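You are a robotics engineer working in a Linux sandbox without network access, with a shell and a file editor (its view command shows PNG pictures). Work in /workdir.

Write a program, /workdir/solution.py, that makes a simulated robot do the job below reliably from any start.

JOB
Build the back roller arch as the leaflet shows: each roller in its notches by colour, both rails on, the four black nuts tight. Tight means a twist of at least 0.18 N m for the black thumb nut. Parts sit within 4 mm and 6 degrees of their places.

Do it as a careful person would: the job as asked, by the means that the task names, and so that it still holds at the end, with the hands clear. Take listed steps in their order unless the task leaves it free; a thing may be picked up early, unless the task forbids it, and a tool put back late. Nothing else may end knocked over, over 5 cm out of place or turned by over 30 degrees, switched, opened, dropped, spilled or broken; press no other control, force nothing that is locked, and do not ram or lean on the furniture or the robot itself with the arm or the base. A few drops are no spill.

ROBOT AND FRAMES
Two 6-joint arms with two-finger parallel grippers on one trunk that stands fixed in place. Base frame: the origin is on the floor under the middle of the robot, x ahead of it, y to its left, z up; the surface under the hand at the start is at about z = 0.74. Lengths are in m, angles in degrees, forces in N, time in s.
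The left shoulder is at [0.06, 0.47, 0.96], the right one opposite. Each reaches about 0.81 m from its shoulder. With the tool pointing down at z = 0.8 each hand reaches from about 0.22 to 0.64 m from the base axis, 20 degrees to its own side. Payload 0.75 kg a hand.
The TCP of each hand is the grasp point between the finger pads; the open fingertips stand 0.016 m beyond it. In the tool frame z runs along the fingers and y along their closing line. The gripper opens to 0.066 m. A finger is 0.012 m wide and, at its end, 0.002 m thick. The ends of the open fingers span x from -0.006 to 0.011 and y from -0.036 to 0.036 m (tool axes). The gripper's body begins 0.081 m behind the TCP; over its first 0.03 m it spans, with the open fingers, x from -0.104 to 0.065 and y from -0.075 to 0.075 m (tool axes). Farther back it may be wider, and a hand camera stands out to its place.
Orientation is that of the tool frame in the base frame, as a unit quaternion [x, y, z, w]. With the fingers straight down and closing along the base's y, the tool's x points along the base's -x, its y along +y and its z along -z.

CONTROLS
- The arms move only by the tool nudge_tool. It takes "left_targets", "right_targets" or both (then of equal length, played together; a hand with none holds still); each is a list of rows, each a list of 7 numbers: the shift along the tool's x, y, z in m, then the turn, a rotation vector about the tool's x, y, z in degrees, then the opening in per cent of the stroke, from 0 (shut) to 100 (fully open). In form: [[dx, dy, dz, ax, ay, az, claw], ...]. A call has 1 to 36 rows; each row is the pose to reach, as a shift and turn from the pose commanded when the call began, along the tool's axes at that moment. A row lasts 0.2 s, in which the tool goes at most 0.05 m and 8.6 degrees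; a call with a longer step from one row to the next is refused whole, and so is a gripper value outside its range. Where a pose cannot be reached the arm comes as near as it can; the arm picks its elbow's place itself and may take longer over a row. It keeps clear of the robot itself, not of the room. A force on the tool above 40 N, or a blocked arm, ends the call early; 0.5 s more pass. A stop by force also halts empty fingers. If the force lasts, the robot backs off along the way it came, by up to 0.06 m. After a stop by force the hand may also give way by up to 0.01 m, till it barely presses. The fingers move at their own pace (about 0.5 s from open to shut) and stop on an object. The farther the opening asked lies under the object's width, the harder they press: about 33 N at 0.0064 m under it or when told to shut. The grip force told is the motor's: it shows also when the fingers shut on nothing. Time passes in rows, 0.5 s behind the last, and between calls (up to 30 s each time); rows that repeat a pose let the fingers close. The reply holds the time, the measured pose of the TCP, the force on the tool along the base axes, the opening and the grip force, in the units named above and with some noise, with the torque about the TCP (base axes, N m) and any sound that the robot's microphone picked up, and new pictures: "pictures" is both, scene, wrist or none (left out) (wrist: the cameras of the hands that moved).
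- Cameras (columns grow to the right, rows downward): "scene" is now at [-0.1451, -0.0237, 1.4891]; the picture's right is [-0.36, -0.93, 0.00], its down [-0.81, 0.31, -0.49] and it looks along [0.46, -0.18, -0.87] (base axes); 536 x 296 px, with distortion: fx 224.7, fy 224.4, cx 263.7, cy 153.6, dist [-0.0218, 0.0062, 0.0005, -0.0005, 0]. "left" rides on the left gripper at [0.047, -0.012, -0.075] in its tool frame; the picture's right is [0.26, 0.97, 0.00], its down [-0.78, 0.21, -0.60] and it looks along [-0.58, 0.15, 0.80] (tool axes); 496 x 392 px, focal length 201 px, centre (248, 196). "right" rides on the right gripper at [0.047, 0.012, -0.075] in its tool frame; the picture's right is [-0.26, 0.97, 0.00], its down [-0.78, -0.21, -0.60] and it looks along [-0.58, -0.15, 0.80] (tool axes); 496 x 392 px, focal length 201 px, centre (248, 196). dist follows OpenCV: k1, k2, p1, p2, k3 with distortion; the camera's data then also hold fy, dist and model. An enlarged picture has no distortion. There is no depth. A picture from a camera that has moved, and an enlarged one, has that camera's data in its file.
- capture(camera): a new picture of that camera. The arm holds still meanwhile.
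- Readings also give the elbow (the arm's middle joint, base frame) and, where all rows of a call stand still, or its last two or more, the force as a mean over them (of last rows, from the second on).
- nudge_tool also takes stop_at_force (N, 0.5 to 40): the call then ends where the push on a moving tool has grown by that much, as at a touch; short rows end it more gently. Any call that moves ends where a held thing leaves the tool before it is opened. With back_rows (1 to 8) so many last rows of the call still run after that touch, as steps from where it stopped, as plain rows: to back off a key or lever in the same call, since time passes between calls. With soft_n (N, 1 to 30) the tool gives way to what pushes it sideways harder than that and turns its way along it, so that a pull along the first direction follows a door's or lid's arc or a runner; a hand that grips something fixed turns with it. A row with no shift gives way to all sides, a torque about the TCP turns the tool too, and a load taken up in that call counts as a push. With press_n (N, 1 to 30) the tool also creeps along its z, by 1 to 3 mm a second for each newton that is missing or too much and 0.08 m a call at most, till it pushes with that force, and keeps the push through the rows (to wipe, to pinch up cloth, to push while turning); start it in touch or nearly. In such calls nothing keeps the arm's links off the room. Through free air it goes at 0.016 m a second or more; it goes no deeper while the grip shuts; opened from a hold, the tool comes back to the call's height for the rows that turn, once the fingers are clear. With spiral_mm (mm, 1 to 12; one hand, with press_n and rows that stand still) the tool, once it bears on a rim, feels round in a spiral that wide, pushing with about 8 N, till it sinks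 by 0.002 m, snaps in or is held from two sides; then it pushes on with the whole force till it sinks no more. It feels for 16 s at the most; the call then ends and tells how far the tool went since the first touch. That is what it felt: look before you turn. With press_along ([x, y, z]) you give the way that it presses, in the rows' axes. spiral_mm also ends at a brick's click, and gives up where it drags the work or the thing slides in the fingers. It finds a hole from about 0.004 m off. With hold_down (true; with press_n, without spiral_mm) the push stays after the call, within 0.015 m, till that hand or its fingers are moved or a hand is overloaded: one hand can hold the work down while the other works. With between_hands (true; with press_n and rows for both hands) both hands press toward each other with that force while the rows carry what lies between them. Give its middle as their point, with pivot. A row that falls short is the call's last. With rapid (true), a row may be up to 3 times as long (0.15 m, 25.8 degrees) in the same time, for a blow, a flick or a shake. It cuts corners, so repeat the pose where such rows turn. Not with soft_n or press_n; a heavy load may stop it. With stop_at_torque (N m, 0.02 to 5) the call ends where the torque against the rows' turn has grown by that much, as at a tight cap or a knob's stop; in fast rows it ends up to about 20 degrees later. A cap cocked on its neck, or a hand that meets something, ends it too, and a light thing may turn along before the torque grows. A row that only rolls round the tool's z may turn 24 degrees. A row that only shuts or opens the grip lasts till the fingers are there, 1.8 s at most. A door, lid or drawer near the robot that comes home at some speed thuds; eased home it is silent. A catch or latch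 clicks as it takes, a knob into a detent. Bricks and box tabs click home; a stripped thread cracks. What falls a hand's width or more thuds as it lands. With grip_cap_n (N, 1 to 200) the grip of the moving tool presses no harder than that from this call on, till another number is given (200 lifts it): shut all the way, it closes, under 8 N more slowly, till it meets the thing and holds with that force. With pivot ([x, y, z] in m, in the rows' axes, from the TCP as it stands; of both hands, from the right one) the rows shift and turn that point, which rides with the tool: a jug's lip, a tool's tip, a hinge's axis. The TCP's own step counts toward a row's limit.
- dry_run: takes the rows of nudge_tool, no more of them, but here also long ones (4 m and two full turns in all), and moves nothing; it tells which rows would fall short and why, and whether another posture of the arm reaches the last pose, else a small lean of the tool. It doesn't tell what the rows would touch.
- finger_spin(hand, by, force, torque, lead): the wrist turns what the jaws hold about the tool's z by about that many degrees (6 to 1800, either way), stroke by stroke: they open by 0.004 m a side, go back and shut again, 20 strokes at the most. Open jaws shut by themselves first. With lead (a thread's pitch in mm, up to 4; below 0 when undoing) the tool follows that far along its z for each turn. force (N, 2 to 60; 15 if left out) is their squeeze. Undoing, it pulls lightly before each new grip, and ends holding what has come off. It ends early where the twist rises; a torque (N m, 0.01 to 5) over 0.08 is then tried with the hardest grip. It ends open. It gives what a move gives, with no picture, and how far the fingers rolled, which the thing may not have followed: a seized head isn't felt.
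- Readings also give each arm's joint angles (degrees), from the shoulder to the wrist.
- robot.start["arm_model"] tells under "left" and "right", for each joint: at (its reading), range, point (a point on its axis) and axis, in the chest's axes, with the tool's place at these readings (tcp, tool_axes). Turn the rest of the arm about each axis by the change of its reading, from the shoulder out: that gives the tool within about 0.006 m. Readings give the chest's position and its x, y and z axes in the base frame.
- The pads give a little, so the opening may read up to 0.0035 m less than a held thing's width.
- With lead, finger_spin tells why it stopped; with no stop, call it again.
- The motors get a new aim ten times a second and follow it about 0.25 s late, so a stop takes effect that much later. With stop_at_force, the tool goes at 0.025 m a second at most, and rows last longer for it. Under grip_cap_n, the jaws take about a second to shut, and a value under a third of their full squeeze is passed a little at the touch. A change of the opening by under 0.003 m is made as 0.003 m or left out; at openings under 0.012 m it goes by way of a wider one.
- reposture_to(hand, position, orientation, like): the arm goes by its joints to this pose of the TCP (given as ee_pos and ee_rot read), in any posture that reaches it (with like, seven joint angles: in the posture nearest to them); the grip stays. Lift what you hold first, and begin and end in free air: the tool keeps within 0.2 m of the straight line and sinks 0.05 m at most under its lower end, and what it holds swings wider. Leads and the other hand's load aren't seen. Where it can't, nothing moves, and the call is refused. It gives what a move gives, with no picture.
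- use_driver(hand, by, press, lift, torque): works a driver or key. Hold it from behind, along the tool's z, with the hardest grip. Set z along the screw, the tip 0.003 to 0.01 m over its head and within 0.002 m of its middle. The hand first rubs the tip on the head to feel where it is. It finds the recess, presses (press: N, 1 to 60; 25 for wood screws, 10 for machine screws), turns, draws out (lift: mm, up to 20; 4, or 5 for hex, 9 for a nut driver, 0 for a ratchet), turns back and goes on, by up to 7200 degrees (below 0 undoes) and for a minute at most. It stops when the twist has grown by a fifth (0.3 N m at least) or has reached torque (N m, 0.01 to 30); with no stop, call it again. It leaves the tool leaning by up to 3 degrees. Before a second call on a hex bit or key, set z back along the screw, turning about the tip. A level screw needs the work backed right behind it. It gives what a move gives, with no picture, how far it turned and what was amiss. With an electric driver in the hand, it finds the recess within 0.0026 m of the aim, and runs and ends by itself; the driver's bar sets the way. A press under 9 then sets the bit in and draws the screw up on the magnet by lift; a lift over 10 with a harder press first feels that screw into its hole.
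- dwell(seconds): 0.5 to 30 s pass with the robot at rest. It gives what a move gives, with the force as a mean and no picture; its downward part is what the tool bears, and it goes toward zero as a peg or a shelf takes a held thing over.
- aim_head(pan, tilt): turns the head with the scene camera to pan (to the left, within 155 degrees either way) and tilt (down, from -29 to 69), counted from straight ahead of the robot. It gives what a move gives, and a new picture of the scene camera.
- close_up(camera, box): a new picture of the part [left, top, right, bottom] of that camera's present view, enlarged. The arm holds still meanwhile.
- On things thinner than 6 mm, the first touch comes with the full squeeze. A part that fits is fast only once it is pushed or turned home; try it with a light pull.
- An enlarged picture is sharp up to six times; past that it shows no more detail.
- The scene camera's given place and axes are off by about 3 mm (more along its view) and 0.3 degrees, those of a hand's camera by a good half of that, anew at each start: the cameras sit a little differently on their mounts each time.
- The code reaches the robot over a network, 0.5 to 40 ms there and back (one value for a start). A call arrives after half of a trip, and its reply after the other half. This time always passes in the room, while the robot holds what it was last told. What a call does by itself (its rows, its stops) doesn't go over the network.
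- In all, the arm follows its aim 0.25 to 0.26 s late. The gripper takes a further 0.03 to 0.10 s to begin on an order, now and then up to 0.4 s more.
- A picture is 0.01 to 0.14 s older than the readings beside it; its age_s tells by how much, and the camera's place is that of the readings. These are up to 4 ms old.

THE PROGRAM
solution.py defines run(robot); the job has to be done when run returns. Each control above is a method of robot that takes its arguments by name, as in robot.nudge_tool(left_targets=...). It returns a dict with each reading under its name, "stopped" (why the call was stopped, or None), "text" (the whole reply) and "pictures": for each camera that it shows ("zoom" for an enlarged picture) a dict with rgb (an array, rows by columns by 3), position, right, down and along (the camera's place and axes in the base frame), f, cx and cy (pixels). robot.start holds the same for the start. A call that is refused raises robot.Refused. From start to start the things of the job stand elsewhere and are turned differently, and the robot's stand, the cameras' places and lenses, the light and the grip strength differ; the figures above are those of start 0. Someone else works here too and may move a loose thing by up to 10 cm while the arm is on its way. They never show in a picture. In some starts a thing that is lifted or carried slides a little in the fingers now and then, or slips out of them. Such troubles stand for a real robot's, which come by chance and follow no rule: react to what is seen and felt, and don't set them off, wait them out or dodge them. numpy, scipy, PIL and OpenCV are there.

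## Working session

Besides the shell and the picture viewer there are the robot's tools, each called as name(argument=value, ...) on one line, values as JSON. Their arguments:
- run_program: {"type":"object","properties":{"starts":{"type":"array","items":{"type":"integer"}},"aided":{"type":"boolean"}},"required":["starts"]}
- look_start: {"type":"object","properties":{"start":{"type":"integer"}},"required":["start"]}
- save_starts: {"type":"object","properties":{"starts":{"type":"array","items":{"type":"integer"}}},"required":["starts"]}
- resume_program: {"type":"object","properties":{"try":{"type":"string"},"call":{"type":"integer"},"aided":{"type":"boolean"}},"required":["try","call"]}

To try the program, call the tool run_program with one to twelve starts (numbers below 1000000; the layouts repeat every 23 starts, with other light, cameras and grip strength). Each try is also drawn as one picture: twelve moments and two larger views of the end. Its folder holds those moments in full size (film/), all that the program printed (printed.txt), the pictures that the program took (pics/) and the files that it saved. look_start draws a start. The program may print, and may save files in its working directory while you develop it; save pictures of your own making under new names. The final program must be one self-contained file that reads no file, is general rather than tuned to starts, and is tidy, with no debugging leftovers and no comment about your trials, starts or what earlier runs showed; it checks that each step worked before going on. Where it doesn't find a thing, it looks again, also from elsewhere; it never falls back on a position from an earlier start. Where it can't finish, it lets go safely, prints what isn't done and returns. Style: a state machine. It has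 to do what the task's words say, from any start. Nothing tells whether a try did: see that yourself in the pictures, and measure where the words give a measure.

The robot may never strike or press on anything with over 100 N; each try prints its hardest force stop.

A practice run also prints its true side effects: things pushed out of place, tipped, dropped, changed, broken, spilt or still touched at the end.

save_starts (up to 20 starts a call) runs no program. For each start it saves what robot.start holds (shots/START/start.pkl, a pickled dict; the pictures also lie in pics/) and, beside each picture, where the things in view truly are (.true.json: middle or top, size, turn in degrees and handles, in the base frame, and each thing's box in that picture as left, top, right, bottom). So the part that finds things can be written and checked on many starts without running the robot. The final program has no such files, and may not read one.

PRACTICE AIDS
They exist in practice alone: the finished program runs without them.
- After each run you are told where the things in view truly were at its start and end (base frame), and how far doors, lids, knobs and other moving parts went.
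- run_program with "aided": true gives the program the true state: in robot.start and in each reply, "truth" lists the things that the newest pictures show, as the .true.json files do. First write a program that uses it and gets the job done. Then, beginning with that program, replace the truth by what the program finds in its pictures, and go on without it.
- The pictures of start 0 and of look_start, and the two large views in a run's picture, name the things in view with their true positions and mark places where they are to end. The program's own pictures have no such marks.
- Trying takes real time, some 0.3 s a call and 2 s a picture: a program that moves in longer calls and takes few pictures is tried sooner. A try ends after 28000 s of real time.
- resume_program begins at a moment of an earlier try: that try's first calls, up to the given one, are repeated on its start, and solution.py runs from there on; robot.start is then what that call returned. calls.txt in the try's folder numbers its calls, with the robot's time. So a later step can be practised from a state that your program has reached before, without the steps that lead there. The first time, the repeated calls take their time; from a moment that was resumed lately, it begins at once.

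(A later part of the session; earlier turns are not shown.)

```bash
cd /workdir/dev; sed -n 300,600p p7_skills.py; cat devlog.py d.sh mk.sh
```

```text
        for height in (0.005, 0.006, 0.008):
            self.arm.go(self.over_seat(0.001), 0.005)
            self.watch()
            if (np.abs(self.axle_misses()) < (0.003, 0.004, height)).all():
                return True
        return False

    def work(self, seats):
        self.pick(self.plan(self.bench.spares(seats[0]), seats).taking)
        self.lift(0.05)
        self.reconsider()
        self.carry(self.over_seat(0.045))
        if not any(self.lower() for _ in range(3)):
            raise Trouble(f"the {self.part.name} does not go into its notches")
        self.let_go()
        self.part.put(self.place, IN_SEAT[ROLLER])
        self.withdraw()
        views = self.bench.look(self.arm)
        self.part.put(self.place, IN_SEAT[ROLLER], self.frame)
        quality = self.bench.track(views, self.part, STILL, spread(7, (7, 0, 7)))
        if not quality > SURE or (np.abs(self.axle_misses()) > (0.0045, 0.0065, 0.009)).any():
            self.lose("is not in its notches")
        self.leave_seated()


class RailFit(Skill):
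    """Holds a rail near one end and threads it on two studs, far end first, while the other hand watches."""
    GRIPS = [Grip(tool_pose(np.array([146, 0, arc(146) + 5.5]) * MM, np.pi, pitch), 2 * abs(pitch - 25 * DEG),
                  (0.012, 0.018), 0.036, 0.022) for pitch in PITCHES[1:7]]
    GUISES = [pose(), HALF_TURN]
    STUD = (FRAME.STUD_TOP - FRAME.FLAT) * MM

    @staticmethod
    def end_for(arm):
        """The turn that points a seat's x toward the end that this arm holds."""
        return HALF_TURN if arm.side == "right" else pose()

    def placing(self, arm, grip, seat):
        tool = self.end_for(arm) @ grip.tool
        return 3 * effort(arm, self.frame.pose @ seat.place @ tool), tool

    def lengthwise(self):
        return self.place @ self.end_for(self.arm)

    def over_seat(self, far, near):
        """The tool's pose with the rail's two holes so high above their seats."""
        slope = np.arcsin((far - near) / (2 * RAIL.HOLE * MM))
        return self.lengthwise() @ pose((0, 0, (far + near) / 2), (0, slope, 0)) @ inv(self.part.mean)

    def hole_misses(self):
        """How far the far and the near hole are from their seats."""
        holes = np.outer((-1, 1), (RAIL.HOLE * MM, 0, 0))
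        return apply(inv(self.lengthwise()) @ self.part.pose, holes) - holes

    def far_stud(self):
        return apply(self.lengthwise(), (-RAIL.HOLE * MM, 0, self.STUD))

    def swing_round(self, target):
        """Turns the rail where it is clear of the leaflet, then carries it to the target."""
        start = self.arm.pose
        nearer = min((start, target), key=lambda tool: tool[0, 3])[:3, 3] - (0.015, 0, 0)
        self.carry(pose(nearer, start[:3, :3]), pose(nearer, target[:3, :3]), target)

    def bring_watcher(self):
        self.watcher, options = self.bench.other(self.arm), []
        for aside, pitch in itertools.product(np.arange(-60, 61, 15) * DEG, PITCHES[5:]):
            tool = backed(tool_pose(self.far_stud(), yaw_of(self.lengthwise()) + aside, pitch), 0.085)
            options.append((effort(self.watcher, tool) + abs(aside) + 2 * abs(pitch - 30 * DEG), tool))
        self.watcher.claw = OPEN
        self.watcher.travel(cheapest(options, "far stud")[1])

    def watch_both(self, close=False):
        views = self.bench.look(self.arm, self.watcher)
        self.follow_held(views + ([self.bench.hand_view(self.watcher, self.far_stud())] if close else []))

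    def line_up(self, hole, far, near):
        """Hovers till that hole is over its stud."""
        for _ in range(5):
            self.arm.go(self.over_seat(far, near), 0.004)
            self.watch_both(close=hole == 0)
            if np.linalg.norm(self.hole_misses()[hole, :2]) < 1 * MM:
                break

    def press_on(self, hole, far, near):
        """Lowers the rail and gives whether that hole went over its stud."""
        self.arm.go(self.over_seat(far, near), 0.004)
        self.watch_both()
        miss = self.hole_misses()[hole]
        return miss[2] < self.STUD - 3 * MM and np.linalg.norm(miss[:2]) < 2.5 * MM

    def thread(self):
        """Gives whether both holes went over their studs."""
        self.arm.go(self.over_seat(0.029, 0.034), 0.005)
        self.watch_both()
        self.line_up(0, 0.024, 0.030)
        self.seat.tried = True
        if not self.press_on(0, 0.012, 0.026):
            return False
        for _ in range(3):
            self.line_up(1, 0.009, 0.024)
            if self.press_on(1, 0.006, 0.011):
                return self.press_on(0, 0.002, 0.003)
        return False

    def work(self, seats):
        way = self.plan(self.bench.spares(seats[0]), seats)
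        self.part.put(self.part.pose @ way.taking @ inv(way.grip.tool), ON_TABLE[RAIL])
        self.pick(way.grip.tool)
        self.lift(0.03)
        self.swing_round(self.over_seat(0.05, 0.055))
        self.bring_watcher()
        self.watch_both(close=True)
        if not any(self.thread() for _ in range(5)):
            raise Trouble("the rail does not go over the studs")
        self.let_go()
        self.part.put(self.place, IN_SEAT[RAIL])
        self.withdraw()
        views = self.bench.look(self.arm, self.watcher)
        self.part.put(self.place, IN_SEAT[RAIL], self.frame)
        if not self.bench.track(views, self.part, STILL) > SURE:
            self.lose("does not lie on its wall")
        self.leave_seated()


class NutFit(Skill):
    """Sets a nut on a stud, runs it down stroke by stroke and tightens it."""
    KNOB = np.array([0, 0, 0.010])
    GRIPS = [Grip(tool_pose((0, 0, 0.010), 0, pitch), 0, (0.0215, 0.0275), 0.042, 0.035) for pitch in PITCHES]
    GUISES = SPINS
    STUD = (FRAME.STUD_TOP - FRAME.FLAT - RAIL.THICK) * MM
    LEAD, TIGHT = 1 * MM, 0.28
    bias = np.zeros(3)  # how far off the stud the hand turns, against the frame's creeping

    def knob_grip(self, place, heading, pitch):
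        return tool_pose(apply(place, self.KNOB), heading, pitch)

    def headings(self, arm, place, pitch):
        """The range of headings through which an arm can turn a nut at this place, from the highest down."""
        middle = arm.bearing(place[:3, 3])

        def fine(turn):
            tool = self.knob_grip(place, middle + turn, pitch)
            return arm.strain(tool) < 0.33 and self.bench.clearance(apply(tool, GRIPPER_BODY)) > 5 * MM

        ends = [list(itertools.takewhile(fine, way * np.arange(0, 111, 5) * DEG)) for way in (1, -1)]
        return (middle + ends[0][-1], ends[0][-1] - ends[1][-1]) if ends[0] else (middle, 0)

    def best_stroke(self, arm, place):
        """The pitch, first heading and span of the best stroke."""
        strokes = [(pitch, *self.headings(arm, place, pitch)) for pitch in PITCHES]
        return max(strokes, key=lambda stroke: min(stroke[2], 130 * DEG) - 2.5 * stroke[0] - 9 * (stroke[2] == 0))

    def placing(self, arm, grip, seat):
        place, pitch = self.frame.pose @ seat.place, PITCHES[[other is grip for other in self.GRIPS]][0]
        first, span = self.headings(arm, place, pitch)
        span = min(span, 120 * DEG)
        first = min(first, arm.bearing(place[:3, 3]) + span / 2)
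        return 2 / span + pitch if span else np.inf, (inv(place) @ self.knob_grip(place, first, pitch), span)

    def over_stud(self, height):
        return raised(aligned(self.place @ self.first_grip, self.part, self.place, 2), self.STUD + height)

    def miss(self):
        return (inv(self.place) @ self.part.pose)[:3, 3]

    def lower(self):
        """Gives whether the nut went over the stud's end."""
        for _ in range(4):
            self.arm.go(self.over_stud(0.003), 0.004)
            self.arm.settle(self.over_stud(0.003), 0.5 * MM, 5)
            self.watch()
            if np.linalg.norm(self.miss()[:2]) < 0.9 * MM:
                break
        self.seat.tried = True
        self.arm.go(self.over_stud(-0.006), 0.002)
        self.arm.go(self.arm.pose, press=3)
        self.watch()
        return self.miss()[2] < self.STUD - 3 * MM and np.linalg.norm(self.miss()[:2]) < 2 * MM

    def start(self, seats):
        way = self.plan(self.bench.spares(seats[0]), seats)
        self.first_grip, span = way.placing
        self.pick(way.taking)
        self.lift(0.03)
        self.follow_held([self.bench.hand_view(self.arm, apply(self.part.pose, self.KNOB))])
        self.carry(self.over_stud(0.02))
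        self.arm.go(self.over_stud(0.009))
        self.watch()
        if not any(self.lower() for _ in range(5)):
            raise Trouble("the nut does not go onto the stud")
        grip, height = self.over_stud(self.miss()[2] - self.STUD), self.miss()[2]
        self.part.put(raised(self.place, height), spread((0.2, 0.2, 1), 0.3), self.frame)
        self.seat.part = self.part
        self.stroke(grip, span)
        self.let_go()

    def screwed(self, grip, turn):
        return turned(grip, self.place[:3, 3] + self.bias, -turn)

    def stroke(self, grip, span):
        """Turns the nut clockwise from this grip. Gives whether the twist rose on the way."""
        rate = (4 if span < 121 * DEG else 7.3) * DEG
        path = [self.arm.joints_for(self.screwed(grip, span * share)) for share in eased(span / rate)]
        path = list(itertools.takewhile(lambda q: q is not None, path)) or [self.arm.q]
        try:
            self.arm.follow(path, press=1, stop_at_torque=0.15)
        except Stopped as stop:
            if "torque" not in str(stop):
                raise
            return True
        finally:
            done = abs(wrap(yaw_of(self.arm.pose @ inv(grip)) + span / 2) - span / 2)
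            self.part.mean = raised(self.part.mean, -min(self.LEAD * done / (2 * np.pi), max(self.miss()[2], 0)))
        return False

    def regrip(self, heading, pitch, anchor):
        """Brings the open fingers round the nut to a new heading and shuts them. Gives the tool's pose."""
        arm = self.arm
        grip = self.knob_grip(self.part.pose, heading, pitch)
        if apart(arm.pose, grip) < 0.03:
            middle = arm.bearing(self.place[:3, 3])
            now = middle + wrap(yaw_of(arm.pose @ pose(turn=DOWN)) - middle)
            lean = np.arccos(np.clip(-(arm.pose @ PINCH)[2, 2], -1, 1))
            shares = eased(np.hypot(heading - now, 2 * (pitch - lean)) / (7.5 * DEG))
            arm.follow([arm.reach(self.knob_grip(self.part.pose, now + (heading - now) * share,
                                                 lean + (pitch - lean) * share)) for share in shares])
        else:
            self.bench.park(self.bench.other(arm))
            arm.claw = self.grip.release
            arm.travel(raised(grip, 0.03))
            self.bench.look(arm)
            arm.go(self.knob_grip(self.part.pose, heading, pitch))
        self.part.put(raised(self.place, self.miss()[2]), spread((0.2, 0.2, 0.5), 0.3), self.frame)
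        self.bench.look(arm)
        self.bias = np.clip(0.3 * (anchor - self.place[:3, 3]), -1.5 * MM, 1.5 * MM) * (1, 1, 0)
        grip = shifted(self.knob_grip(self.part.pose, heading, pitch), self.bias)
        arm.settle(grip, 1 * MM, 4)
        arm.set_claw(0, 3)
        if not self.holds():
            self.seat.part = None
            self.lose("is not on its stud")
        return grip

    def twist(self):
        """The clockwise twist that the hand puts on the nut, by the torques about the upright and the tool's axis."""
        return (self.arm.torque[2] - self.arm.torque @ self.arm.pose[:3, 2]) / 2

    def tighten(self, grip, span):
        """Turns on in small steps. Gives whether the twist came to that of a tight nut."""
        seen = []
        for turn in np.arange(5 * DEG, min(span, 70 * DEG), 3.5 * DEG):
            self.arm.go(self.screwed(grip, turn), 0.03, press=1)
            seen.append(self.twist())
            if len(seen) > 1 and np.mean(seen[-2:]) > self.TIGHT:
                break
        say('tighten', np.round(np.array(seen) * 100).astype(int))
        return max(np.convolve(seen, (0.5, 0.5))) > 0.8 * self.TIGHT

    def screw(self, seat):
        self.seat, self.part, self.grip = seat, seat.part, self.GRIPS[0]
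        strokes = [(self.best_stroke(arm, self.place), arm) for arm in self.bench.arms.values()]
        (pitch, first, span), self.arm = max(strokes, key=lambda way: way[0][2] - way[0][0])
        say('stroke', self.arm.side, pitch / DEG, first / DEG, span / DEG)
        if span == 0:
            raise Trouble(f"no way to turn the {seat.name}")
        anchor, resists, tight = self.place[:3, 3], False, False
        middle = self.arm.bearing(anchor)
        for _ in range(int(10 * 2 * np.pi / min(span, 120 * DEG))):
            used = min(span, (220 if self.miss()[2] > 1.6 * MM else 120) * DEG)
            grip = self.regrip(np.clip(middle + used / 2, first - span + used, first), pitch, anchor)
            if resists and self.miss()[2] < 1.5 * MM:
                tight, resists = self.tighten(grip, used), False
            else:
                resists = self.stroke(grip, used)
                if resists: say('resists', self.miss() * 1000)
            self.let_go()
            if tight:
                self.leave_seated()
                self.arm.go(raised(self.arm.pose, 0.03))
                return
        raise Trouble(f"the {seat.name} does not come tight")

    def work(self, seats):
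        self.seat = next((seat for seat in seats if seat.part), None)
        if not self.seat:
            self.start(seats)
        self.screw(self.seat)




# ---------------------------------------------------------------- DEV ONLY
import pickle, time, traceback
np.set_printoptions(precision=2, suppress=True, linewidth=200)
class Log:
    def __init__(s,robot):
        s.robot=robot; s.start=robot.start; s.Refused=robot.Refused; s.log=[('start',{},s.strip(robot.start))]; s.n=0; s.notes=[]; s.last=robot.start; s.t=0
    def strip(s,r):
        r=dict(r); r['pictures']={c:{k:(v if k!='rgb' else cv2.imencode('.png',v)[1]) for k,v in p.items()} for c,p in (r.get('pictures') or {}).items()}; return r
    def __getattr__(s,name):
        def f(**kw):
            r=getattr(s.robot,name)(**kw);r['_pic']=s.n+1;[p.__setitem__('n',s.n+1) for p in (r.get('pictures') or {}).values()]; s.n+=1; s.last=r; s.t=r.get('t',s.t)
            if r.get('stopped'): dbg('   !! stopped',s.n,r['stopped'])
            s.log.append((name,kw,s.strip(r))); return r
        return f
    def save(s): pickle.dump(s.log,open('log.pkl','wb')); pickle.dump(s.notes,open('notes.pkl','wb'))
LOG=None
def say(*a): print(f'[{LOG.n} t{LOG.t:.0f}]',*[f'{x:.2f}' if isinstance(x,float) else x for x in a])
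def truth(name,r=None): return [t for t in (r or LOG.last).get('truth',[]) if name in t['name']]
def mmdeg(T): return twist(T)/[MM,MM,MM,DEG,DEG,DEG]
_obs=Bench.observe
def _observe(self,view,part):
    before=inv(view.camera.pose)@part.pose
    fit=_obs(self,view,part)
    if fit.count:
        px,_,_,_,sh=fit.project(fit.pose)
        LOG.notes.append(('fit',view.n,part.name,fit.quality,fit.count,px[sh].astype(np.float32),mmdeg(inv(before)@fit.pose),np.sqrt(np.diag(fit.cov))/[MM,MM,MM,DEG,DEG,DEG],fit.pose,fit.points[sh].astype(np.float32),fit.tint))
    return fit
Bench.observe=_observe
_vi=View.__init__
def _vinit(self,picture,*a):
    self.n=picture.get('n',0);_vi(self,picture,*a)
View.__init__=_vinit
_tr=Bench.track
def _track(self,views,part,*shifts):
    p0=part.pose;q=_tr(self,views,part,*shifts)
    LOG.notes.append(('track',views[-1].n,part.name,q,mmdeg(inv(p0)@part.pose),'held' if isinstance(part.parent,Arm) else 'seated' if part.parent else 'loose'))
    return q
Bench.track=_track
DBG=None
def dbg(*a):
    global DBG
    if DBG is None: DBG=open('dbg.txt','w')
    print(f'[{LOG.n} t{LOG.t:.0f}]',*[f'{x:.2f}' if isinstance(x,float) else str(x).replace('\n','') for x in a],file=DBG,flush=True)
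say=dbg
def wrapm(cls,name,show):
    f=getattr(cls,name)
    def g(self,*a,**k):
        r=f(self,*a,**k);dbg(cls.__name__+'.'+name,*show(self,r,*a));return r
    setattr(cls,name,g)
_print=print
def print(*a,**k):
    if 'file' not in k and LOG: dbg('PRINT',*a);_print(f'[{LOG.n}]',*a,**k)
    else: _print(*a,**k)
lastq=lambda n=2:np.array([x[3] for x in LOG.notes if x[0]=='track'][-n:])
wrapm(Bench,'look_from_head',lambda s,r:['missing',[p.name for p in s.parts if not p.found]])
wrapm(Bench,'look_from_above',lambda s,r,*a:[a,'missing',[p.name for p in s.parts if not p.found]])
wrapm(FrameShift,'best_place',lambda s,r:[mmdeg(s.frame.pose),None if r is None else mmdeg(r)])
wrapm(EndDraw,'work',lambda s,r:[s.arm.side,mmdeg(s.frame.pose),[round(s.wanted(a)*1000) for a in s.bench.arms.values()]])
wrapm(FrameShift,'work',lambda s,r:[mmdeg(s.frame.pose)])
wrapm(Skill,'sight',lambda s,r:[s.part.name,lastq()])
wrapm(Skill,'pick',lambda s,r,*a:[s.part.name,s.arm.side,s.arm.gap*1000,s.part.pose[:3,3]*1000])
wrapm(Skill,'follow_held',lambda s,r,*a:[lastq(),'in hand',(inv(PINCH)@s.part.mean@s.grip.tool@PINCH)[:3,3]*1000 if isinstance(s,RailFit) else (inv(PINCH)@s.part.mean)[:3,3]*1000,'d',[x for x in LOG.notes if x[0]=='track'][-1][4].round(1),
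   'miss',(s.axle_misses() if isinstance(s,RollerFit) else s.hole_misses() if isinstance(s,RailFit) else s.miss() if isinstance(s,NutFit) else np.zeros(1)).ravel().round(4)*1000])
def lean(t): return round(180-tilt_of(t)/DEG)
def wayinfo(s,w): return [w.seat.name,w.arm.side,'cost',float(w.cost),'grip',[g is w.grip for g in s.GRIPS].index(True),'lean',lean(w.part.pose@w.taking),lean(w.placing if not isinstance(w.placing,tuple) else w.placing[0]),round(w.placing[1]/DEG) if isinstance(w.placing,tuple) else '']
wrapm(Skill,'plan',lambda s,r,*a:wayinfo(s,r))
wrapm(NutFit,'regrip',lambda s,r,*a:[lastq(),s.miss()*1000,'off',mmdeg(inv(r)@s.arm.pose).round(1),s.arm.gap*1000,'frame',mmdeg(s.frame.pose)[[0,1,5]].round(1)])
_ls=Skill.leave_seated
def _leave(s):
    dbg('SEATED',s.seat.name,lastq(),mmdeg(inv(s.place)@s.part.pose).round(1));_ls(s)
Skill.leave_seated=_leave
def main(robot): Job(robot).run();print('t',LOG.t,'cpu',round(time.process_time()))
def run(robot):
    global LOG
    LOG=robot=Log(robot)
    try: main(robot)
    except Exception: traceback.print_exc(file=__import__('sys').stdout)
    finally: robot.save()
wrapm(Bench,'inspect',lambda s,r,p,pt:[p.name,pt*1000,p.found,mmdeg(p.pose).round(),'tilt',round(tilt_of(p.pose)/DEG)])
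_finds=Bench.finds
def _f(s,view,part,count,tumbled):
    if tumbled and hasattr(LOG,'log') and LOG.__class__.__name__=='Log':
        st=dict(arms={k:(a.mean.copy(),a.q.copy(),a.gap,a.base.mean,a.camera.mean) for k,a in s.arms.items()},cov=s.belief.cov.astype(np.float64).copy(),head=s.head.mean,sc=s.scene_camera.mean,
                parts=[(p.found,p.pose,p.parent is s.frame) for p in s.parts],part=s.parts.index(part),cam=next((k for k,a in s.arms.items() if a.camera is view.camera),'scene'),n=view.n)
        LOG.notes.append(('state',view.n,st))
    r=_finds(s,view,part,count,tumbled)
    if tumbled: dbg('finds',view.n,part.name,[(round(float(f.quality),2),(f.place[:3,3]*1000).round().astype(int).tolist(),round(tilt_of(f.place)/DEG)) for f in r[:4]])
    return r
Bench.finds=_f
#!/bin/bash
# d.sh run from to
awk -v a=$2 -v b=$3 '{n=substr($1,2)+0; if(n>=a&&n<=b) print}' /workdir/runs/$1/dbg.txt | sed 's/  */ /g; s/Skill\.//; s/\[ /[/g' | cut -c1-${4:-190}
#!/bin/bash
cd /workdir/dev; cat p1_kin.py p2_shapes.py p3_belief.py p4_vision.py p5_arm.py p6_bench.py p7_skills.py p7b_relay.py p8_job.py devlog.py $1 > ../solution.py; python3 -c "import sys;sys.path.insert(0,'..');import solution"
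```

```bash
cd /workdir/dev; cat mock.py; ./d.sh 022_start8 0 60; grep -n "PRINT\|EndDraw\|FrameShift" ../runs/022_start8/dbg.txt | cut -c1-200
```

```text
"""kinematic mock: perfect vision and following; random joint offsets"""
import sys,traceback
from offplan import *
class Lg: n=0;t=0;notes=[('track',0,'',1.,np.zeros(6),'')]
S.LOG=Lg
OUT=[];CUR={}
def dbg(*a):
    if a[0] in('Skill.plan',):
        nm=''.join(x[0] for x in a[1].split()[:-1])+a[1].split()[-1][:2]
        sk=type(CUR['job'].skill).__name__
        if 'Relay' in sk: OUT.append(f'RELAY:{nm}{a[2][0].upper()}{a[4]:.0f}({a[8]},{a[9]})')
        elif a[4]>(12 if 'near rail' in a[1] else 3.6) : OUT.append(f'{nm}{a[2][0].upper()}{a[4]:.0f}g{a[6]}({a[8]},{a[9]}{","+str(a[10]) if a[10] else ""})')
    elif a[0]=='EndDraw.work': OUT.append(f'D{a[1][0]}{a[2][0]:.0f}/{a[2][5]:.0f}')
    elif a[0]=='stroke' and a[4]<110: OUT.append(f'span{a[4]:.0f}')
S.dbg=S.say=dbg
def pr(*a,**k):
    if 'Trouble' in a[0]:
        tb=traceback.extract_tb(a[1].__traceback__);OUT.append('T['+'>'.join(f.name for f in tb if f.name not in('g','run','assemble','work'))+']')
    else: OUT.append(a[0][:40])
S.print=pr
def check(arm,path):
    b=arm.bench;worst=(1,'')
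    for q in path:
        t=arm.pose_at(q)
        c=b.clearance(apply(t,GRIPPER_BODY))
        if c<worst[0]: worst=(c,'body')
        pts=apply(t,np.vstack([GRIPPER_BODY,fingers(round(arm.claw or arm.gap,3)).probes[::5]]))
        c=-b.intrusion(pts[len(GRIPPER_BODY):],getattr(CUR['job'].skill,'part',None))+.004
        if c<worst[0]: worst=(c,'finger')
        for p in b.parts[1:]:
            if p.parent is arm: pts=np.vstack([pts,apply(t@p.mean,p.shape.corners)])
        o=b.other(arm);c=-Hand(OPEN,True).depths(apply(inv(o.pose),pts)).max()-.005
        if c<worst[0]: worst=(c,'other')
        near=(np.abs(pts[:,1]-CUR['yc'])<.2)
        if near.any():
            c=(CUR['lx']+(pts[near,2]-TABLE_Z)*.25-pts[near,0]).min()
            if c<worst[0]: worst=(c,'leaflet')
    if worst[0]<0: OUT.append(f'!{worst[1]}{worst[0]*1000:.0f}@'+'>'.join(f.name for f in traceback.extract_stack()[-6:-2] if f.name not in('g','run','assemble','work')))
def follow(arm,path,press=0.,**o):
    check(arm,path[::2] if 'stop_at_torque' not in o else path[::6])
    q0=np.array([arm.q]+list(path))
    if np.abs(np.diff(q0,axis=0)).max()>25*DEG: OUT.append('!jump')
    arm.q=path[-1]
    if 'stop_at_torque' in o and CUR['job'].skill.miss()[2]<.0005: raise Stopped('torque')
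Arm.follow=follow
def settle(arm,target,*a): arm.q=arm.reach(target)
Arm.settle=settle
def set_claw(arm,opening,*a,**k):
    arm.claw=float(np.clip(opening,0,OPEN));arm.gap=arm.claw or np.mean(CUR['job'].skill.grip.width)
Arm.set_claw=set_claw
Bench.track=lambda *a:.8
Bench.hand_view=lambda *a:None
Bench.review=lambda *a:None
Bench.aim_head=Bench.scene_view=lambda *a:None
NutFit.twist=lambda s:.4
_pick=Skill.pick
def pick(s,t):
    _pick(s,t)
    if s.part.shape is not FRAME: s.part.mean=PINCH@untwist(CUR['rng'].normal(size=6)*[.001,0,.001,0,.03,0])@inv(PINCH)@s.part.mean
Skill.pick=pick
def one(seed,tweak=None):
    n=seed%23;OUT.clear();b=bench(n);rng=CUR['rng']=np.random.default_rng(seed)
    for a in b.arms.values(): a.mean[:6]=rng.normal(size=6)*np.array([.5,.5,.7,2.5,2,2.5])*DEG
    CUR['yc']=b.frame.pose[1,3];CUR['lx']=LEAF[n]
    j=Job.__new__(Job);S_B=S.Bench;S.Bench=lambda r:b;j.__init__(b.robot);S.Bench=S_B;b.robot.Refused=ZeroDivisionError;CUR['job']=j
    if tweak: tweak(b,rng)
    t0=time.process_time()
    try: j.run()
    except Exception: OUT.append(traceback.format_exc()[-400:])
    return f'{seed} '+' '.join(OUT).replace('The arch is built.','OK')+f' {time.process_time()-t0:.0f}s'
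LEAF={n:[t for t in things(n) if 'rest' in t['name']][0]['centre'][0]+.39 for n in range(23)}
if __name__=='__main__':
    from multiprocessing import Pool
    for l in Pool(2).imap(one,eval(sys.argv[1])): _=sys.stdout.write(l+'\n')
[8 t13] Bench.look_from_head missing []
[8 t13] FrameShift.best_place [567.62 -126.97 745.42 -0.25 -0.44 -82.46] [507.62 -114.97 740. -0. -0. -90.46]
[8 t13] FrameShift.best_place [567.62 -126.97 745.42 -0.25 -0.44 -82.46] [507.62 -114.97 740. -0. -0. -90.46]
[8 t13] PRINT Trouble: no way to reach the frame
[12 t26] Bench.look_from_head missing []
[12 t26] FrameShift.best_place [568.14 -127.01 745.35 -0.28 -0.42 -82.42] [508.14 -115.01 740. -0. -0. -90.42]
[12 t26] FrameShift.best_place [568.14 -127.01 745.35 -0.28 -0.42 -82.42] [508.14 -115.01 740. -0. -0. -90.42]
[12 t26] PRINT Trouble: no way to reach the frame
[16 t31] Bench.look_from_head missing []
[16 t31] FrameShift.best_place [568.39 -127.08 745.35 -0.29 -0.41 -82.41] [508.39 -115.08 740. -0. -0. -90.41]
[16 t31] FrameShift.best_place [568.39 -127.08 745.35 -0.29 -0.41 -82.41] [508.39 -115.08 740. -0. -0. -90.41]
[16 t31] PRINT Trouble: no way to reach the frame
[20 t36] Bench.look_from_head missing []
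[20 t36] plan left black roller right cost 1.54 grip 1 lean 4 15 
[22 t46] sight black roller [0.77 0.65]
[24 t48] sight black roller [0.74 0.74]
[27 t53] sight black roller [0.62 0.77]
[28 t55] pick black roller right 21.20 [367.23 -186.91 771.17]
[30 t58] follow_held [0.79 0.77] in hand [-1.66 -0.02 -4.31] d [-1.5 -2.5 0.5 0.5 -0. -1.1] miss [19.1 -205.8 22. 3. -204.6 23.9]
[32 t62] follow_held [0.83 0.77] in hand [-2.76 0.51 -3. ] d [0.6 -0.2 -1. 1.4 1.1 1. ] miss [-5.7 -1.8 47. -2.7 -1.7 49.9]
[38 t72] follow_held [0.82 0.72] in hand [-3.02 0.62 -3.64] d [0.1 -0. 0. -0.1 0.1 0.1] miss [-0. -0.4 20.6 0.3 -0.4 20.6]
[40 t74] follow_held [0.84 0.73] in hand [-2.79 0.45 -3.78] d [-0.2 0.2 0.1 0. -0.3 -0.8] miss [1.2 0.6 2.2 -0.3 0.6 2.3]
[44 t81] SEATED left black roller [0.81 0.68] [-0.1 0.9 -0.8 0.1 0. -0.6]
[44 t81] plan right black roller right cost 3.48 grip 3 lean 14 16 
[46 t86] sight black roller [0.73 0.75]
[48 t89] sight black roller [0.71 0.77]
[52 t95] sight black roller [0.71 0.81]
[53 t97] pick black roller right 20.90 [364.26 37.95 772.33]
[55 t99] follow_held [0.73 0.8 ] in hand [-0.86 0.17 -4.08] d [0.3 -2.2 0.3 -0.4 0.3 -0.4] miss [-159.4 -182.3 25.3 -174.2 -181.4 26.2]
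[57 t104] follow_held [0.77 0.88] in hand [-0.56 0.15 -4.22] d [-0. 0.1 -0. 0.1 -0. -0. ] miss [2. 2.8 47.8 2. 2.8 47.5]
2:[8 t13] FrameShift.best_place [ 567.62 -126.97  745.42   -0.25   -0.44  -82.46] [ 507.62 -114.97  740.     -0.     -0.    -90.46]
3:[8 t13] FrameShift.best_place [ 567.62 -126.97  745.42   -0.25   -0.44  -82.46] [ 507.62 -114.97  740.     -0.     -0.    -90.46]
4:[8 t13] PRINT Trouble: no way to reach the frame
6:[12 t26] FrameShift.best_place [ 568.14 -127.01  745.35   -0.28   -0.42  -82.42] [ 508.14 -115.01  740.     -0.     -0.    -90.42]
7:[12 t26] FrameShift.best_place [ 568.14 -127.01  745.35   -0.28   -0.42  -82.42] [ 508.14 -115.01  740.     -0.     -0.    -90.42]
8:[12 t26] PRINT Trouble: no way to reach the frame
10:[16 t31] FrameShift.best_place [ 568.39 -127.08  745.35   -0.29   -0.41  -82.41] [ 508.39 -115.08  740.     -0.     -0.    -90.41]
11:[16 t31] FrameShift.best_place [ 568.39 -127.08  745.35   -0.29   -0.41  -82.41] [ 508.39 -115.08  740.     -0.     -0.    -90.41]
12:[16 t31] PRINT Trouble: no way to reach the frame
78:[173 t326] PRINT Trouble: no way to reach the near stud
80:[177 t329] PRINT Trouble: no way to reach the near stud
82:[181 t332] PRINT Trouble: no way to reach the near stud
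84:[185 t336] PRINT Trouble: no way to reach the near stud
86:[189 t340] PRINT Trouble: no way to reach the next place
104:[230 t412] PRINT Trouble: no way to reach the next place
114:[254 t458] PRINT Not done: far rail, near rail, far left nut, far right nut, near left nut, near right nut
115:[254 t458] PRINT t 458.10 cpu 76
```

```bash
cd /workdir/dev; grep -n "PRINT\|EndDraw\|FrameShift\|SEATED\|inspect\|finds\|plan\|stroke\|tighten" ../runs/022_start2/dbg.txt | sed 's/  */ /g' | cut -c1-220
```

```text
2:[8 t14] FrameShift.best_place [ 610.15 -110.27 742.15 -0.09 -0.05 85.3 ] [ 554.15 -110.27 740. 0. 0. 95.3 ]
3:[8 t14] FrameShift.best_place [ 610.15 -110.27 742.15 -0.09 -0.05 85.3 ] [ 554.15 -110.27 740. 0. 0. 95.3 ]
10:[22 t51] FrameShift.work [ 558.93 -116.88 740.19 -0.04 0.02 94.52]
11:[22 t51] FrameShift.best_place [ 558.93 -116.88 740.19 -0.04 0.02 94.52] None
12:[22 t51] Skill.plan right black roller right cost 1.16 grip 1 lean 4 9 
21:[41 t84] SEATED right black roller [0.81 0.72] [ 0. -1.2 -4.8 -2.4 0. -0.6]
22:[41 t84] Skill.plan left black roller right cost 3.02 grip 3 lean 13 16 
31:[62 t118] SEATED left black roller [0.78 0.72] [-0.6 -1.8 -0.4 0.2 -0. -0.1]
32:[62 t118] Skill.plan right teal roller right cost 1.10 grip 0 lean 2 7 
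41:[82 t152] SEATED right teal roller [0.74 0.76] [-0.2 0.2 1. 0.1 0. -0.6]
42:[82 t152] Skill.plan left teal roller left cost 5.19 grip 3 lean 19 44 
53:[107 t198] SEATED left teal roller [0.74 0.83] [ 0.2 -1.3 1. 0.1 0. -0.4]
54:[107 t198] Skill.plan right beige roller right cost 1.34 grip 0 lean 1 14 
63:[130 t244] SEATED right beige roller [0.76 0.81] [ 0. 1.4 2.4 2.1 -0. 0.2]
64:[130 t244] Skill.plan left beige roller left cost 3.27 grip 3 lean 31 32 
73:[151 t289] SEATED left beige roller [0.77 0.76] [ 0.8 -1.1 1.3 0.3 0. -0.3]
79:[169 t327] EndDraw.work left [ 537.26 -111.21 740.65 -0.08 0.04 99.67] [3, 9]
80:[169 t327] Skill.plan near rail right cost 10.65 grip 0 lean 6 6 
105:[249 t426] SEATED near rail [0.76 0.71] [-0.2 0.1 0.1 0.2 -0. -0.1]
106:[249 t426] Skill.plan far rail left cost 5.98 grip 5 lean 31 31 
122:[301 t507] SEATED far rail [0.77 0.81] [-0.4 0.3 0.1 0. -0. 0. ]
124:[308 t525] Skill.plan near left nut left cost 1.47 grip 0 lean 1 1 120
135:[335 t580] stroke left 0.00 62.63 220.00
153:[444 t894] tighten [11 22 30 32]
154:[446 t897] SEATED near left nut [0.79 0.75] [ 0.2 -0. -1.1 0. 0.1 -0. ]
155:[447 t900] Skill.plan near right nut right cost 1.47 grip 0 lean 1 1 120
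166:[475 t958] stroke right 0.00 132.85 220.00
167:[482 t973] PRINT Trouble: the nut is not on its stud
168:[487 t984] finds 487 nut [(0.8, [537, -317, 759], 166), (0.8, [526, -312, 771], 167), (0.79, [535, -314, 740], 7), (0.77, [534, -316, 762], 164)]
169:[488 t984] finds 488 nut [(0.69, [544, 3, 752], 100), (0.68, [566, -46, 749], 52), (0.65, [543, 3, 752], 100), (0.62, [532, 5, 771], 110)]
170:[489 t984] finds 489 nut [(0.8, [540, -318, 744], 38), (0.79, [537, -316, 739], 2), (0.78, [540, -318, 757], 96), (0.78, [540, -317, 755], 179)]
172:[492 t999] finds 492 nut [(0.63, [547, -315, 738], 44), (0.6, [545, -316, 740], 39), (0.58, [546, -317, 739], 45), (0.58, [543, -317, 734], 4)]
173:[495 t1004] Bench.inspect nut [ 540.34 -317.75 744.42] True [ 548. -316. 738. 29. -46. -41.] tilt 53
174:[495 t1004] Skill.plan nut right cost 7.55 grip 23 lean 19 34 
182:[519 t1052] Skill.plan near right nut right cost 1.87 grip 1 lean 6 6 120
196:[566 t1135] stroke right 0.00 132.71 220.00
212:[678 t1439] tighten [18 19 28 28 33]
213:[680 t1441] SEATED near right nut [0.8 0.79] [ 0. -0.1 -0.1 -0. 0. -0. ]
214:[681 t1444] Skill.plan far right nut right cost 2.27 grip 3 lean 16 16 110
215:[683 t1450] PRINT Trouble: the nut is not where it was
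216:[686 t1456] finds 686 nut [(0.79, [532, -325, 740], 6), (0.79, [536, -327, 745], 36), (0.79, [536, -327, 756], 172), (0.78, [536, -328, 743], 36)]
217:[687 t1456] finds 687 nut [(0.78, [532, -325, 740], 2), (0.77, [532, -324, 741], 3), (0.77, [537, -327, 744], 39), (0.77, [539, -328, 742], 39)]
218:[688 t1456] finds 688 nut [(0.78, [536, -327, 755], 179), (0.78, [532, -325, 740], 2), (0.76, [536, -327, 757], 98), (0.75, [537, -328, 746], 46)]
220:[691 t1468] finds 691 nut [(0.61, [539, -328, 739], 38), (0.61, [539, -328, 740], 39), (0.59, [538, -327, 740], 39), (0.58, [540, -327, 730], 4)]
221:[694 t1472] Bench.inspect nut [ 536.33 -327.08 755.3 ] True [ 541. -328. 733. -8. 3. 131.] tilt 7
222:[694 t1472] Skill.plan far right nut right cost 6.54 grip 2 lean 4 11 60
224:[699 t1487] PRINT Trouble: the nut is not where it was
225:[703 t1497] finds 703 nut [(0.79, [532, -323, 762], 163), (0.77, [529, -325, 741], 12), (0.77, [522, -319, 773], 167), (0.76, [510, -313, 764], 19)]
226:[704 t1497] finds 704 nut [(0.8, [538, -328, 743], 36), (0.78, [536, -327, 744], 37), (0.77, [535, -326, 757], 176), (0.75, [522, -321, 763], 141)]
227:[705 t1497] finds 705 nut [(0.81, [532, -326, 740], 4), (0.79, [532, -325, 759], 178), (0.78, [533, -325, 759], 176), (0.78, [534, -326, 748], 40)]
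229:[708 t1508] finds 708 nut [(0.62, [537, -326, 735], 4), (0.61, [541, -325, 740], 48), (0.6, [537, -327, 753], 176), (0.59, [543, -327, 738], 43)]
230:[711 t1513] Bench.inspect nut [ 531.89 -325.63 739.7 ] True [ 537. -327. 737. 0. -4. 50.] tilt 4
231:[711 t1513] Skill.plan far right nut right cost 4.51 grip 4 lean 24 21 120
237:[724 t1537] PRINT Trouble: the nut has swung round in the fingers
238:[731 t1556] finds 731 nut [(0.81, [537, -327, 743], 34), (0.8, [537, -325, 758], 165), (0.78, [530, -326, 742], 18), (0.76, [520, -320, 775], 166)]
239:[732 t1556] finds 732 nut [(0.78, [538, -327, 755], 178), (0.77, [537, -327, 745], 36), (0.76, [532, -324, 742], 3), (0.76, [532, -325, 741], 4)]
240:[733 t1556] finds 733 nut [(0.79, [536, -326, 757], 178), (0.78, [525, -322, 761], 138), (0.77, [532, -324, 741], 3), (0.77, [529, -323, 756], 141)]
242:[736 t1568] finds 736 nut [(0.64, [542, -325, 740], 38), (0.63, [542, -327, 741], 38), (0.62, [542, -328, 740], 37), (0.61, [538, -326, 739], 24)]
243:[739 t1572] Bench.inspect nut [ 535.77 -326.22 756.87] True [ 542. -327. 739. 56. -19. -132.] tilt 46
244:[739 t1572] Skill.plan nut right cost 7.45 grip 23 lean 13 34 
252:[757 t1609] Skill.plan far right nut right cost 2.85 grip 5 lean 26 26 120
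253:[759 t1617] PRINT Trouble: the nut is not where it was
254:[762 t1625] finds 762 nut [(0.78, [539, -329, 760], 172), (0.78, [539, -328, 760], 169), (0.77, [530, -324, 770], 169), (0.76, [535, -328, 743], 10)]
255:[763 t1625] finds 763 nut [(0.76, [537, -328, 742], 2), (0.76, [538, -329, 760], 178), (0.75, [526, -322, 774], 176), (0.73, [511, -316, 770], 5)]
256:[764 t1625] finds 764 nut [(0.8, [545, -333, 742], 39), (0.79, [539, -330, 740], 4), (0.79, [541, -330, 757], 176), (0.78, [540, -329, 758], 179)]
258:[767 t1636] finds 767 nut [(0.59, [549, -329, 738], 41), (0.58, [540, -332, 738], 1), (0.57, [543, -332, 755], 179), (0.55, [545, -332, 742], 35)]
259:[770 t1641] Bench.inspect nut [ 545.29 -332.6 742.23] True [ 541. -332. 739. -1. 3. 130.] tilt 3
260:[770 t1641] Skill.plan far right nut right cost 3.91 grip 6 lean 28 31 120
263:[779 t1661] PRINT Trouble: the nut is not where it was
264:[783 t1671] finds 783 nut [(0.78, [541, -329, 758], 169), (0.76, [545, -331, 754], 100), (0.76, [536, -329, 741], 12), (0.76, [529, -324, 771], 171)]
265:[784 t1671] finds 784 nut [(0.78, [537, -329, 742], 3), (0.76, [540, -329, 759], 177), (0.75, [525, -322, 775], 176), (0.75, [520, -321, 760], 4)]
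266:[785 t1671] finds 785 nut [(0.79, [538, -329, 741], 5), (0.78, [540, -329, 758], 177), (0.78, [538, -329, 741], 2), (0.76, [544, -332, 743], 40)]
268:[788 t1683] finds 788 nut [(0.6, [552, -330, 744], 91), (0.59, [542, -332, 736], 2), (0.59, [535, -333, 755], 156), (0.58, [550, -332, 737], 42)]
269:[791 t1687] Bench.inspect nut [ 537.91 -329.43 740.95] True [ 541. -332. 736. -2. 1. -23.] tilt 2
270:[791 t1687] Skill.plan far right nut right cost 6.08 grip 3 lean 14 16 100
273:[798 t1703] PRINT Trouble: the nut is not where it was
274:[801 t1711] finds 801 nut [(0.79, [543, -331, 756], 172), (0.79, [536, -329, 742], 8), (0.78, [537, -328, 741], 7), (0.77, [540, -330, 747], 36)]
275:[802 t1711] finds 802 nut [(0.8, [537, -329, 741], 4), (0.79, [543, -331, 755], 177), (0.78, [545, -332, 754], 97), (0.78, [527, -324, 752], 4)]
276:[803 t1711] finds 803 nut [(0.8, [545, -332, 744], 44), (0.79, [543, -331, 755], 177), (0.78, [538, -330, 741], 6), (0.78, [539, -329, 740], 1)]
278:[806 t1723] finds 806 nut [(0.61, [548, -331, 739], 39), (0.61, [545, -330, 741], 39), (0.6, [545, -332, 736], 26), (0.59, [539, -332, 738], 2)]
279:[809 t1728] Bench.inspect nut [ 545.15 -331.92 743.71] True [ 542. -331. 755. 177. 12. 7.] tilt 175
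280:[809 t1728] Skill.plan nut right cost 19.62 grip 37 lean 29 146 
281:[812 t1763] PRINT Trouble: the nut is not where it was
282:[815 t1772] finds 815 nut [(0.8, [542, -331, 756], 171), (0.78, [537, -330, 740], 8), (0.78, [538, -329, 739], 6), (0.76, [528, -324, 751], 6)]
283:[816 t1772] finds 816 nut [(0.8, [538, -329, 741], 4), (0.8, [542, -330, 756], 177), (0.79, [545, -332, 754], 96), (0.76, [523, -321, 777], 175)]
284:[817 t1772] finds 817 nut [(0.8, [543, -332, 745], 43), (0.79, [543, -330, 755], 176), (0.79, [541, -330, 757], 178), (0.78, [536, -329, 742], 4)]
286:[820 t1783] finds 820 nut [(0.59, [547, -331, 733], 4), (0.58, [549, -329, 739], 39), (0.58, [543, -331, 755], 179), (0.53, [534, -332, 758], 143)]
287:[823 t1787] Bench.inspect nut [ 543.45 -331.62 744.89] True [ 548. -331. 733. 0. -6. -23.] tilt 6
288:[823 t1787] Skill.plan far left nut left cost 6.92 grip 7 lean 35 36 120
292:[830 t1808] PRINT Trouble: a pose is out of reach
293:[832 t1817] PRINT Not done: far left nut, far right nut
294:[832 t1817] PRINT t 1817.00 cpu 249
```

```bash
cd /workdir/dev; ./d.sh 022_start2 447 520; cat lg.py; python3 lg.py 022_start2 "(464,496)" 4 0.6
```

```text
[447 t900] plan near right nut right cost 1.47 grip 0 lean 1 1 120
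[451 t914] sight nut [nan 0.62]
[453 t917] sight nut [nan 0.69]
[459 t926] sight nut [nan 0.58]
[460 t928] pick nut right 24.80 [430.71 -376.58 739.88]
[462 t930] follow_held [nan 0.77] in hand [-1.51 -0.17 10.16] d [-0.1 0.2 -1.4 -1.3 -3.8 -0.2] miss [-77.5 93.2 -2.2]
[463 t930] follow_held [0.77 0.67] in hand [-1.37 -0.26 9.81] d [0.2 0.1 0.3 0.5 -0.2 -0. ] miss [-77.6 93.4 -1.9]
[465 t936] follow_held [0.81 0.76] in hand [-1.34 -0.21 9.97] d [-0. -0. -0.1 -0.3 -0. 0. ] miss [-2.2 1.9 31. ]
[467 t938] follow_held [0.81 0.76] in hand [-1.32 -0.19 9.94] d [0. -0. 0. -0.1 0. 0. ] miss [-1.9 2.2 20.6]
[469 t940] follow_held [0.84 0.77] in hand [-1.24 -0.16 9.85] d [0.1 -0. 0.1 -0.1 -0.1 0. ] miss [-0.7 0.3 14.9]
[472 t945] follow_held [0.81 0.75] in hand [-1.24 -0.14 9.83] d [-0. -0. 0. -0.1 0. 0. ] miss [-1. 1.3 9. ]
[475 t958] stroke right 0.00 132.85 220.00
[482 t973] PRINT Trouble: the nut is not on its stud
[487 t984] finds 487 nut [(0.8, [537, -317, 759], 166), (0.8, [526, -312, 771], 167), (0.79, [535, -314, 740], 7), (0.77, [534, -316, 762], 164)]
[488 t984] finds 488 nut [(0.69, [544, 3, 752], 100), (0.68, [566, -46, 749], 52), (0.65, [543, 3, 752], 100), (0.62, [532, 5, 771], 110)]
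[489 t984] finds 489 nut [(0.8, [540, -318, 744], 38), (0.79, [537, -316, 739], 2), (0.78, [540, -318, 757], 96), (0.78, [540, -317, 755], 179)]
[489 t984] Bench.look_from_head missing ['nut']
[492 t999] finds 492 nut [(0.63, [547, -315, 738], 44), (0.6, [545, -316, 740], 39), (0.58, [546, -317, 739], 45), (0.58, [543, -317, 734], 4)]
[495 t1004] Bench.inspect nut [540.34 -317.75 744.42] True [548. -316. 738. 29. -46. -41.] tilt 53
[495 t1004] plan nut right cost 7.55 grip 23 lean 19 34 
[497 t1013] sight nut [0.67 0.55]
[499 t1016] sight nut [0.95 0.6 ]
[505 t1026] sight nut [nan 0.51]
[509 t1033] pick nut right 24.80 [547.91 -317.18 738.71]
[511 t1035] follow_held [0.76 0.57] in hand [-6.14 -0.04 13.36] d [1.3 2.2 -2.1 -0.7 -0.2 -0.3] miss [0.]
[513 t1041] follow_held [0.8 0.59] in hand [-6.29 -0.15 13.45] d [0.1 -0.1 -0.2 -0.3 -0.4 -0. ] miss [0.]
[515 t1043] follow_held [0.85 0.56] in hand [-6.37 -0.16 13.42] d [0. 0.1 -0. -0. -0.2 -0.1] miss [0.]
[519 t1052] plan near right nut right cost 1.87 grip 1 lean 6 6 120
import pickle,cv2,numpy as np,glob
def load(run):
    if not run.startswith('/'): run=sorted(glob.glob(f'/workdir/runs/{run}*'))[0]
    L=pickle.load(open(run+'/log.pkl','rb'))
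    for e in L:
        for c,p in e[2].get('pictures',{}).items():
            if 'rgb' in p and p['rgb'].ndim<3: p['rgb']=cv2.imdecode(p['rgb'],cv2.IMREAD_COLOR)
    return L
def pic(L,i): return list(L[i][2]['pictures'].values())[0]
def mont(ims,cols,out='/workdir/v/a.png',sc=1,labels=None):
    o=[]
    for k,im in enumerate(ims):
        im=np.ascontiguousarray(im[...,::-1])
        if sc!=1: im=cv2.resize(im,None,fx=sc,fy=sc,interpolation=cv2.INTER_CUBIC if sc>1 else cv2.INTER_AREA)
        if labels is not None: cv2.putText(im,str(labels[k]),(3,14),cv2.FONT_HERSHEY_SIMPLEX,0.5,(0,255,255),1)
        o.append(im)
    h=max(i.shape[0] for i in o); w=max(i.shape[1] for i in o)
    rows=(len(o)+cols-1)//cols
    M=np.zeros((rows*h,cols*w,3),np.uint8)
    for k,i in enumerate(o): M[k//cols*h:k//cols*h+i.shape[0],k%cols*w:k%cols*w+i.shape[1]]=i
    cv2.imwrite(out,M)
def show(L,idx,cols=4,sc=1,out='/workdir/v/a.png'):
    mont([pic(L,i)['rgb'] for i in idx],cols,out,sc,idx)
def notes(run):
    if not run.startswith('/'): run=sorted(glob.glob(f'/workdir/runs/{run}*'))[0]
    return pickle.load(open(run+'/notes.pkl','rb'))
def over(run,idx=None,cols=4,sc=1,dots=True,out='/workdir/v/a.png',pr=False):
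    L=load(run);N=notes(run);ims=[]
    allp=[i for i,e in enumerate(L) if e[0] in('capture','close_up')]
    if idx is None: idx=allp
    elif isinstance(idx,tuple): idx=[i for i in allp if idx[0]<=i<=idx[1]]
    for i in idx:
        im=pic(L,i)['rgb'];im=cv2.resize(im,None,fx=sc,fy=sc,interpolation=cv2.INTER_CUBIC if sc>=1 else cv2.INTER_AREA);y=28
        for n in {(m[2],m[4]>0,round(float(m[5][:,0].mean())/60) if 'roller' in m[2] or 'nut' in m[2] else 0):m for m in N if m[0]=='fit' and m[1]==i}.values():
            if True:
                col=(0,255,0) if n[3]>.5 else (255,0,0)
                if pr: print(i,n[2],round(n[3],2),n[4],n[6].round(1),n[7].round(2))
                if dots:
                    for u in n[5]*sc-.5: cv2.circle(im,(int(u[0]*16),int(u[1]*16)),8,col,-1,cv2.LINE_AA,4)
                    cv2.putText(im,f'{n[2][:7]} {n[3]:.2f}',(3,y),cv2.FONT_HERSHEY_SIMPLEX,0.38,col,1);y+=12
        ims.append(im)
    mont(ims,cols,out,1,idx)
if __name__=='__main__':
    import sys;np.set_printoptions(suppress=True,linewidth=200)
    over(sys.argv[1],*[eval(a) for a in sys.argv[2:]])
```

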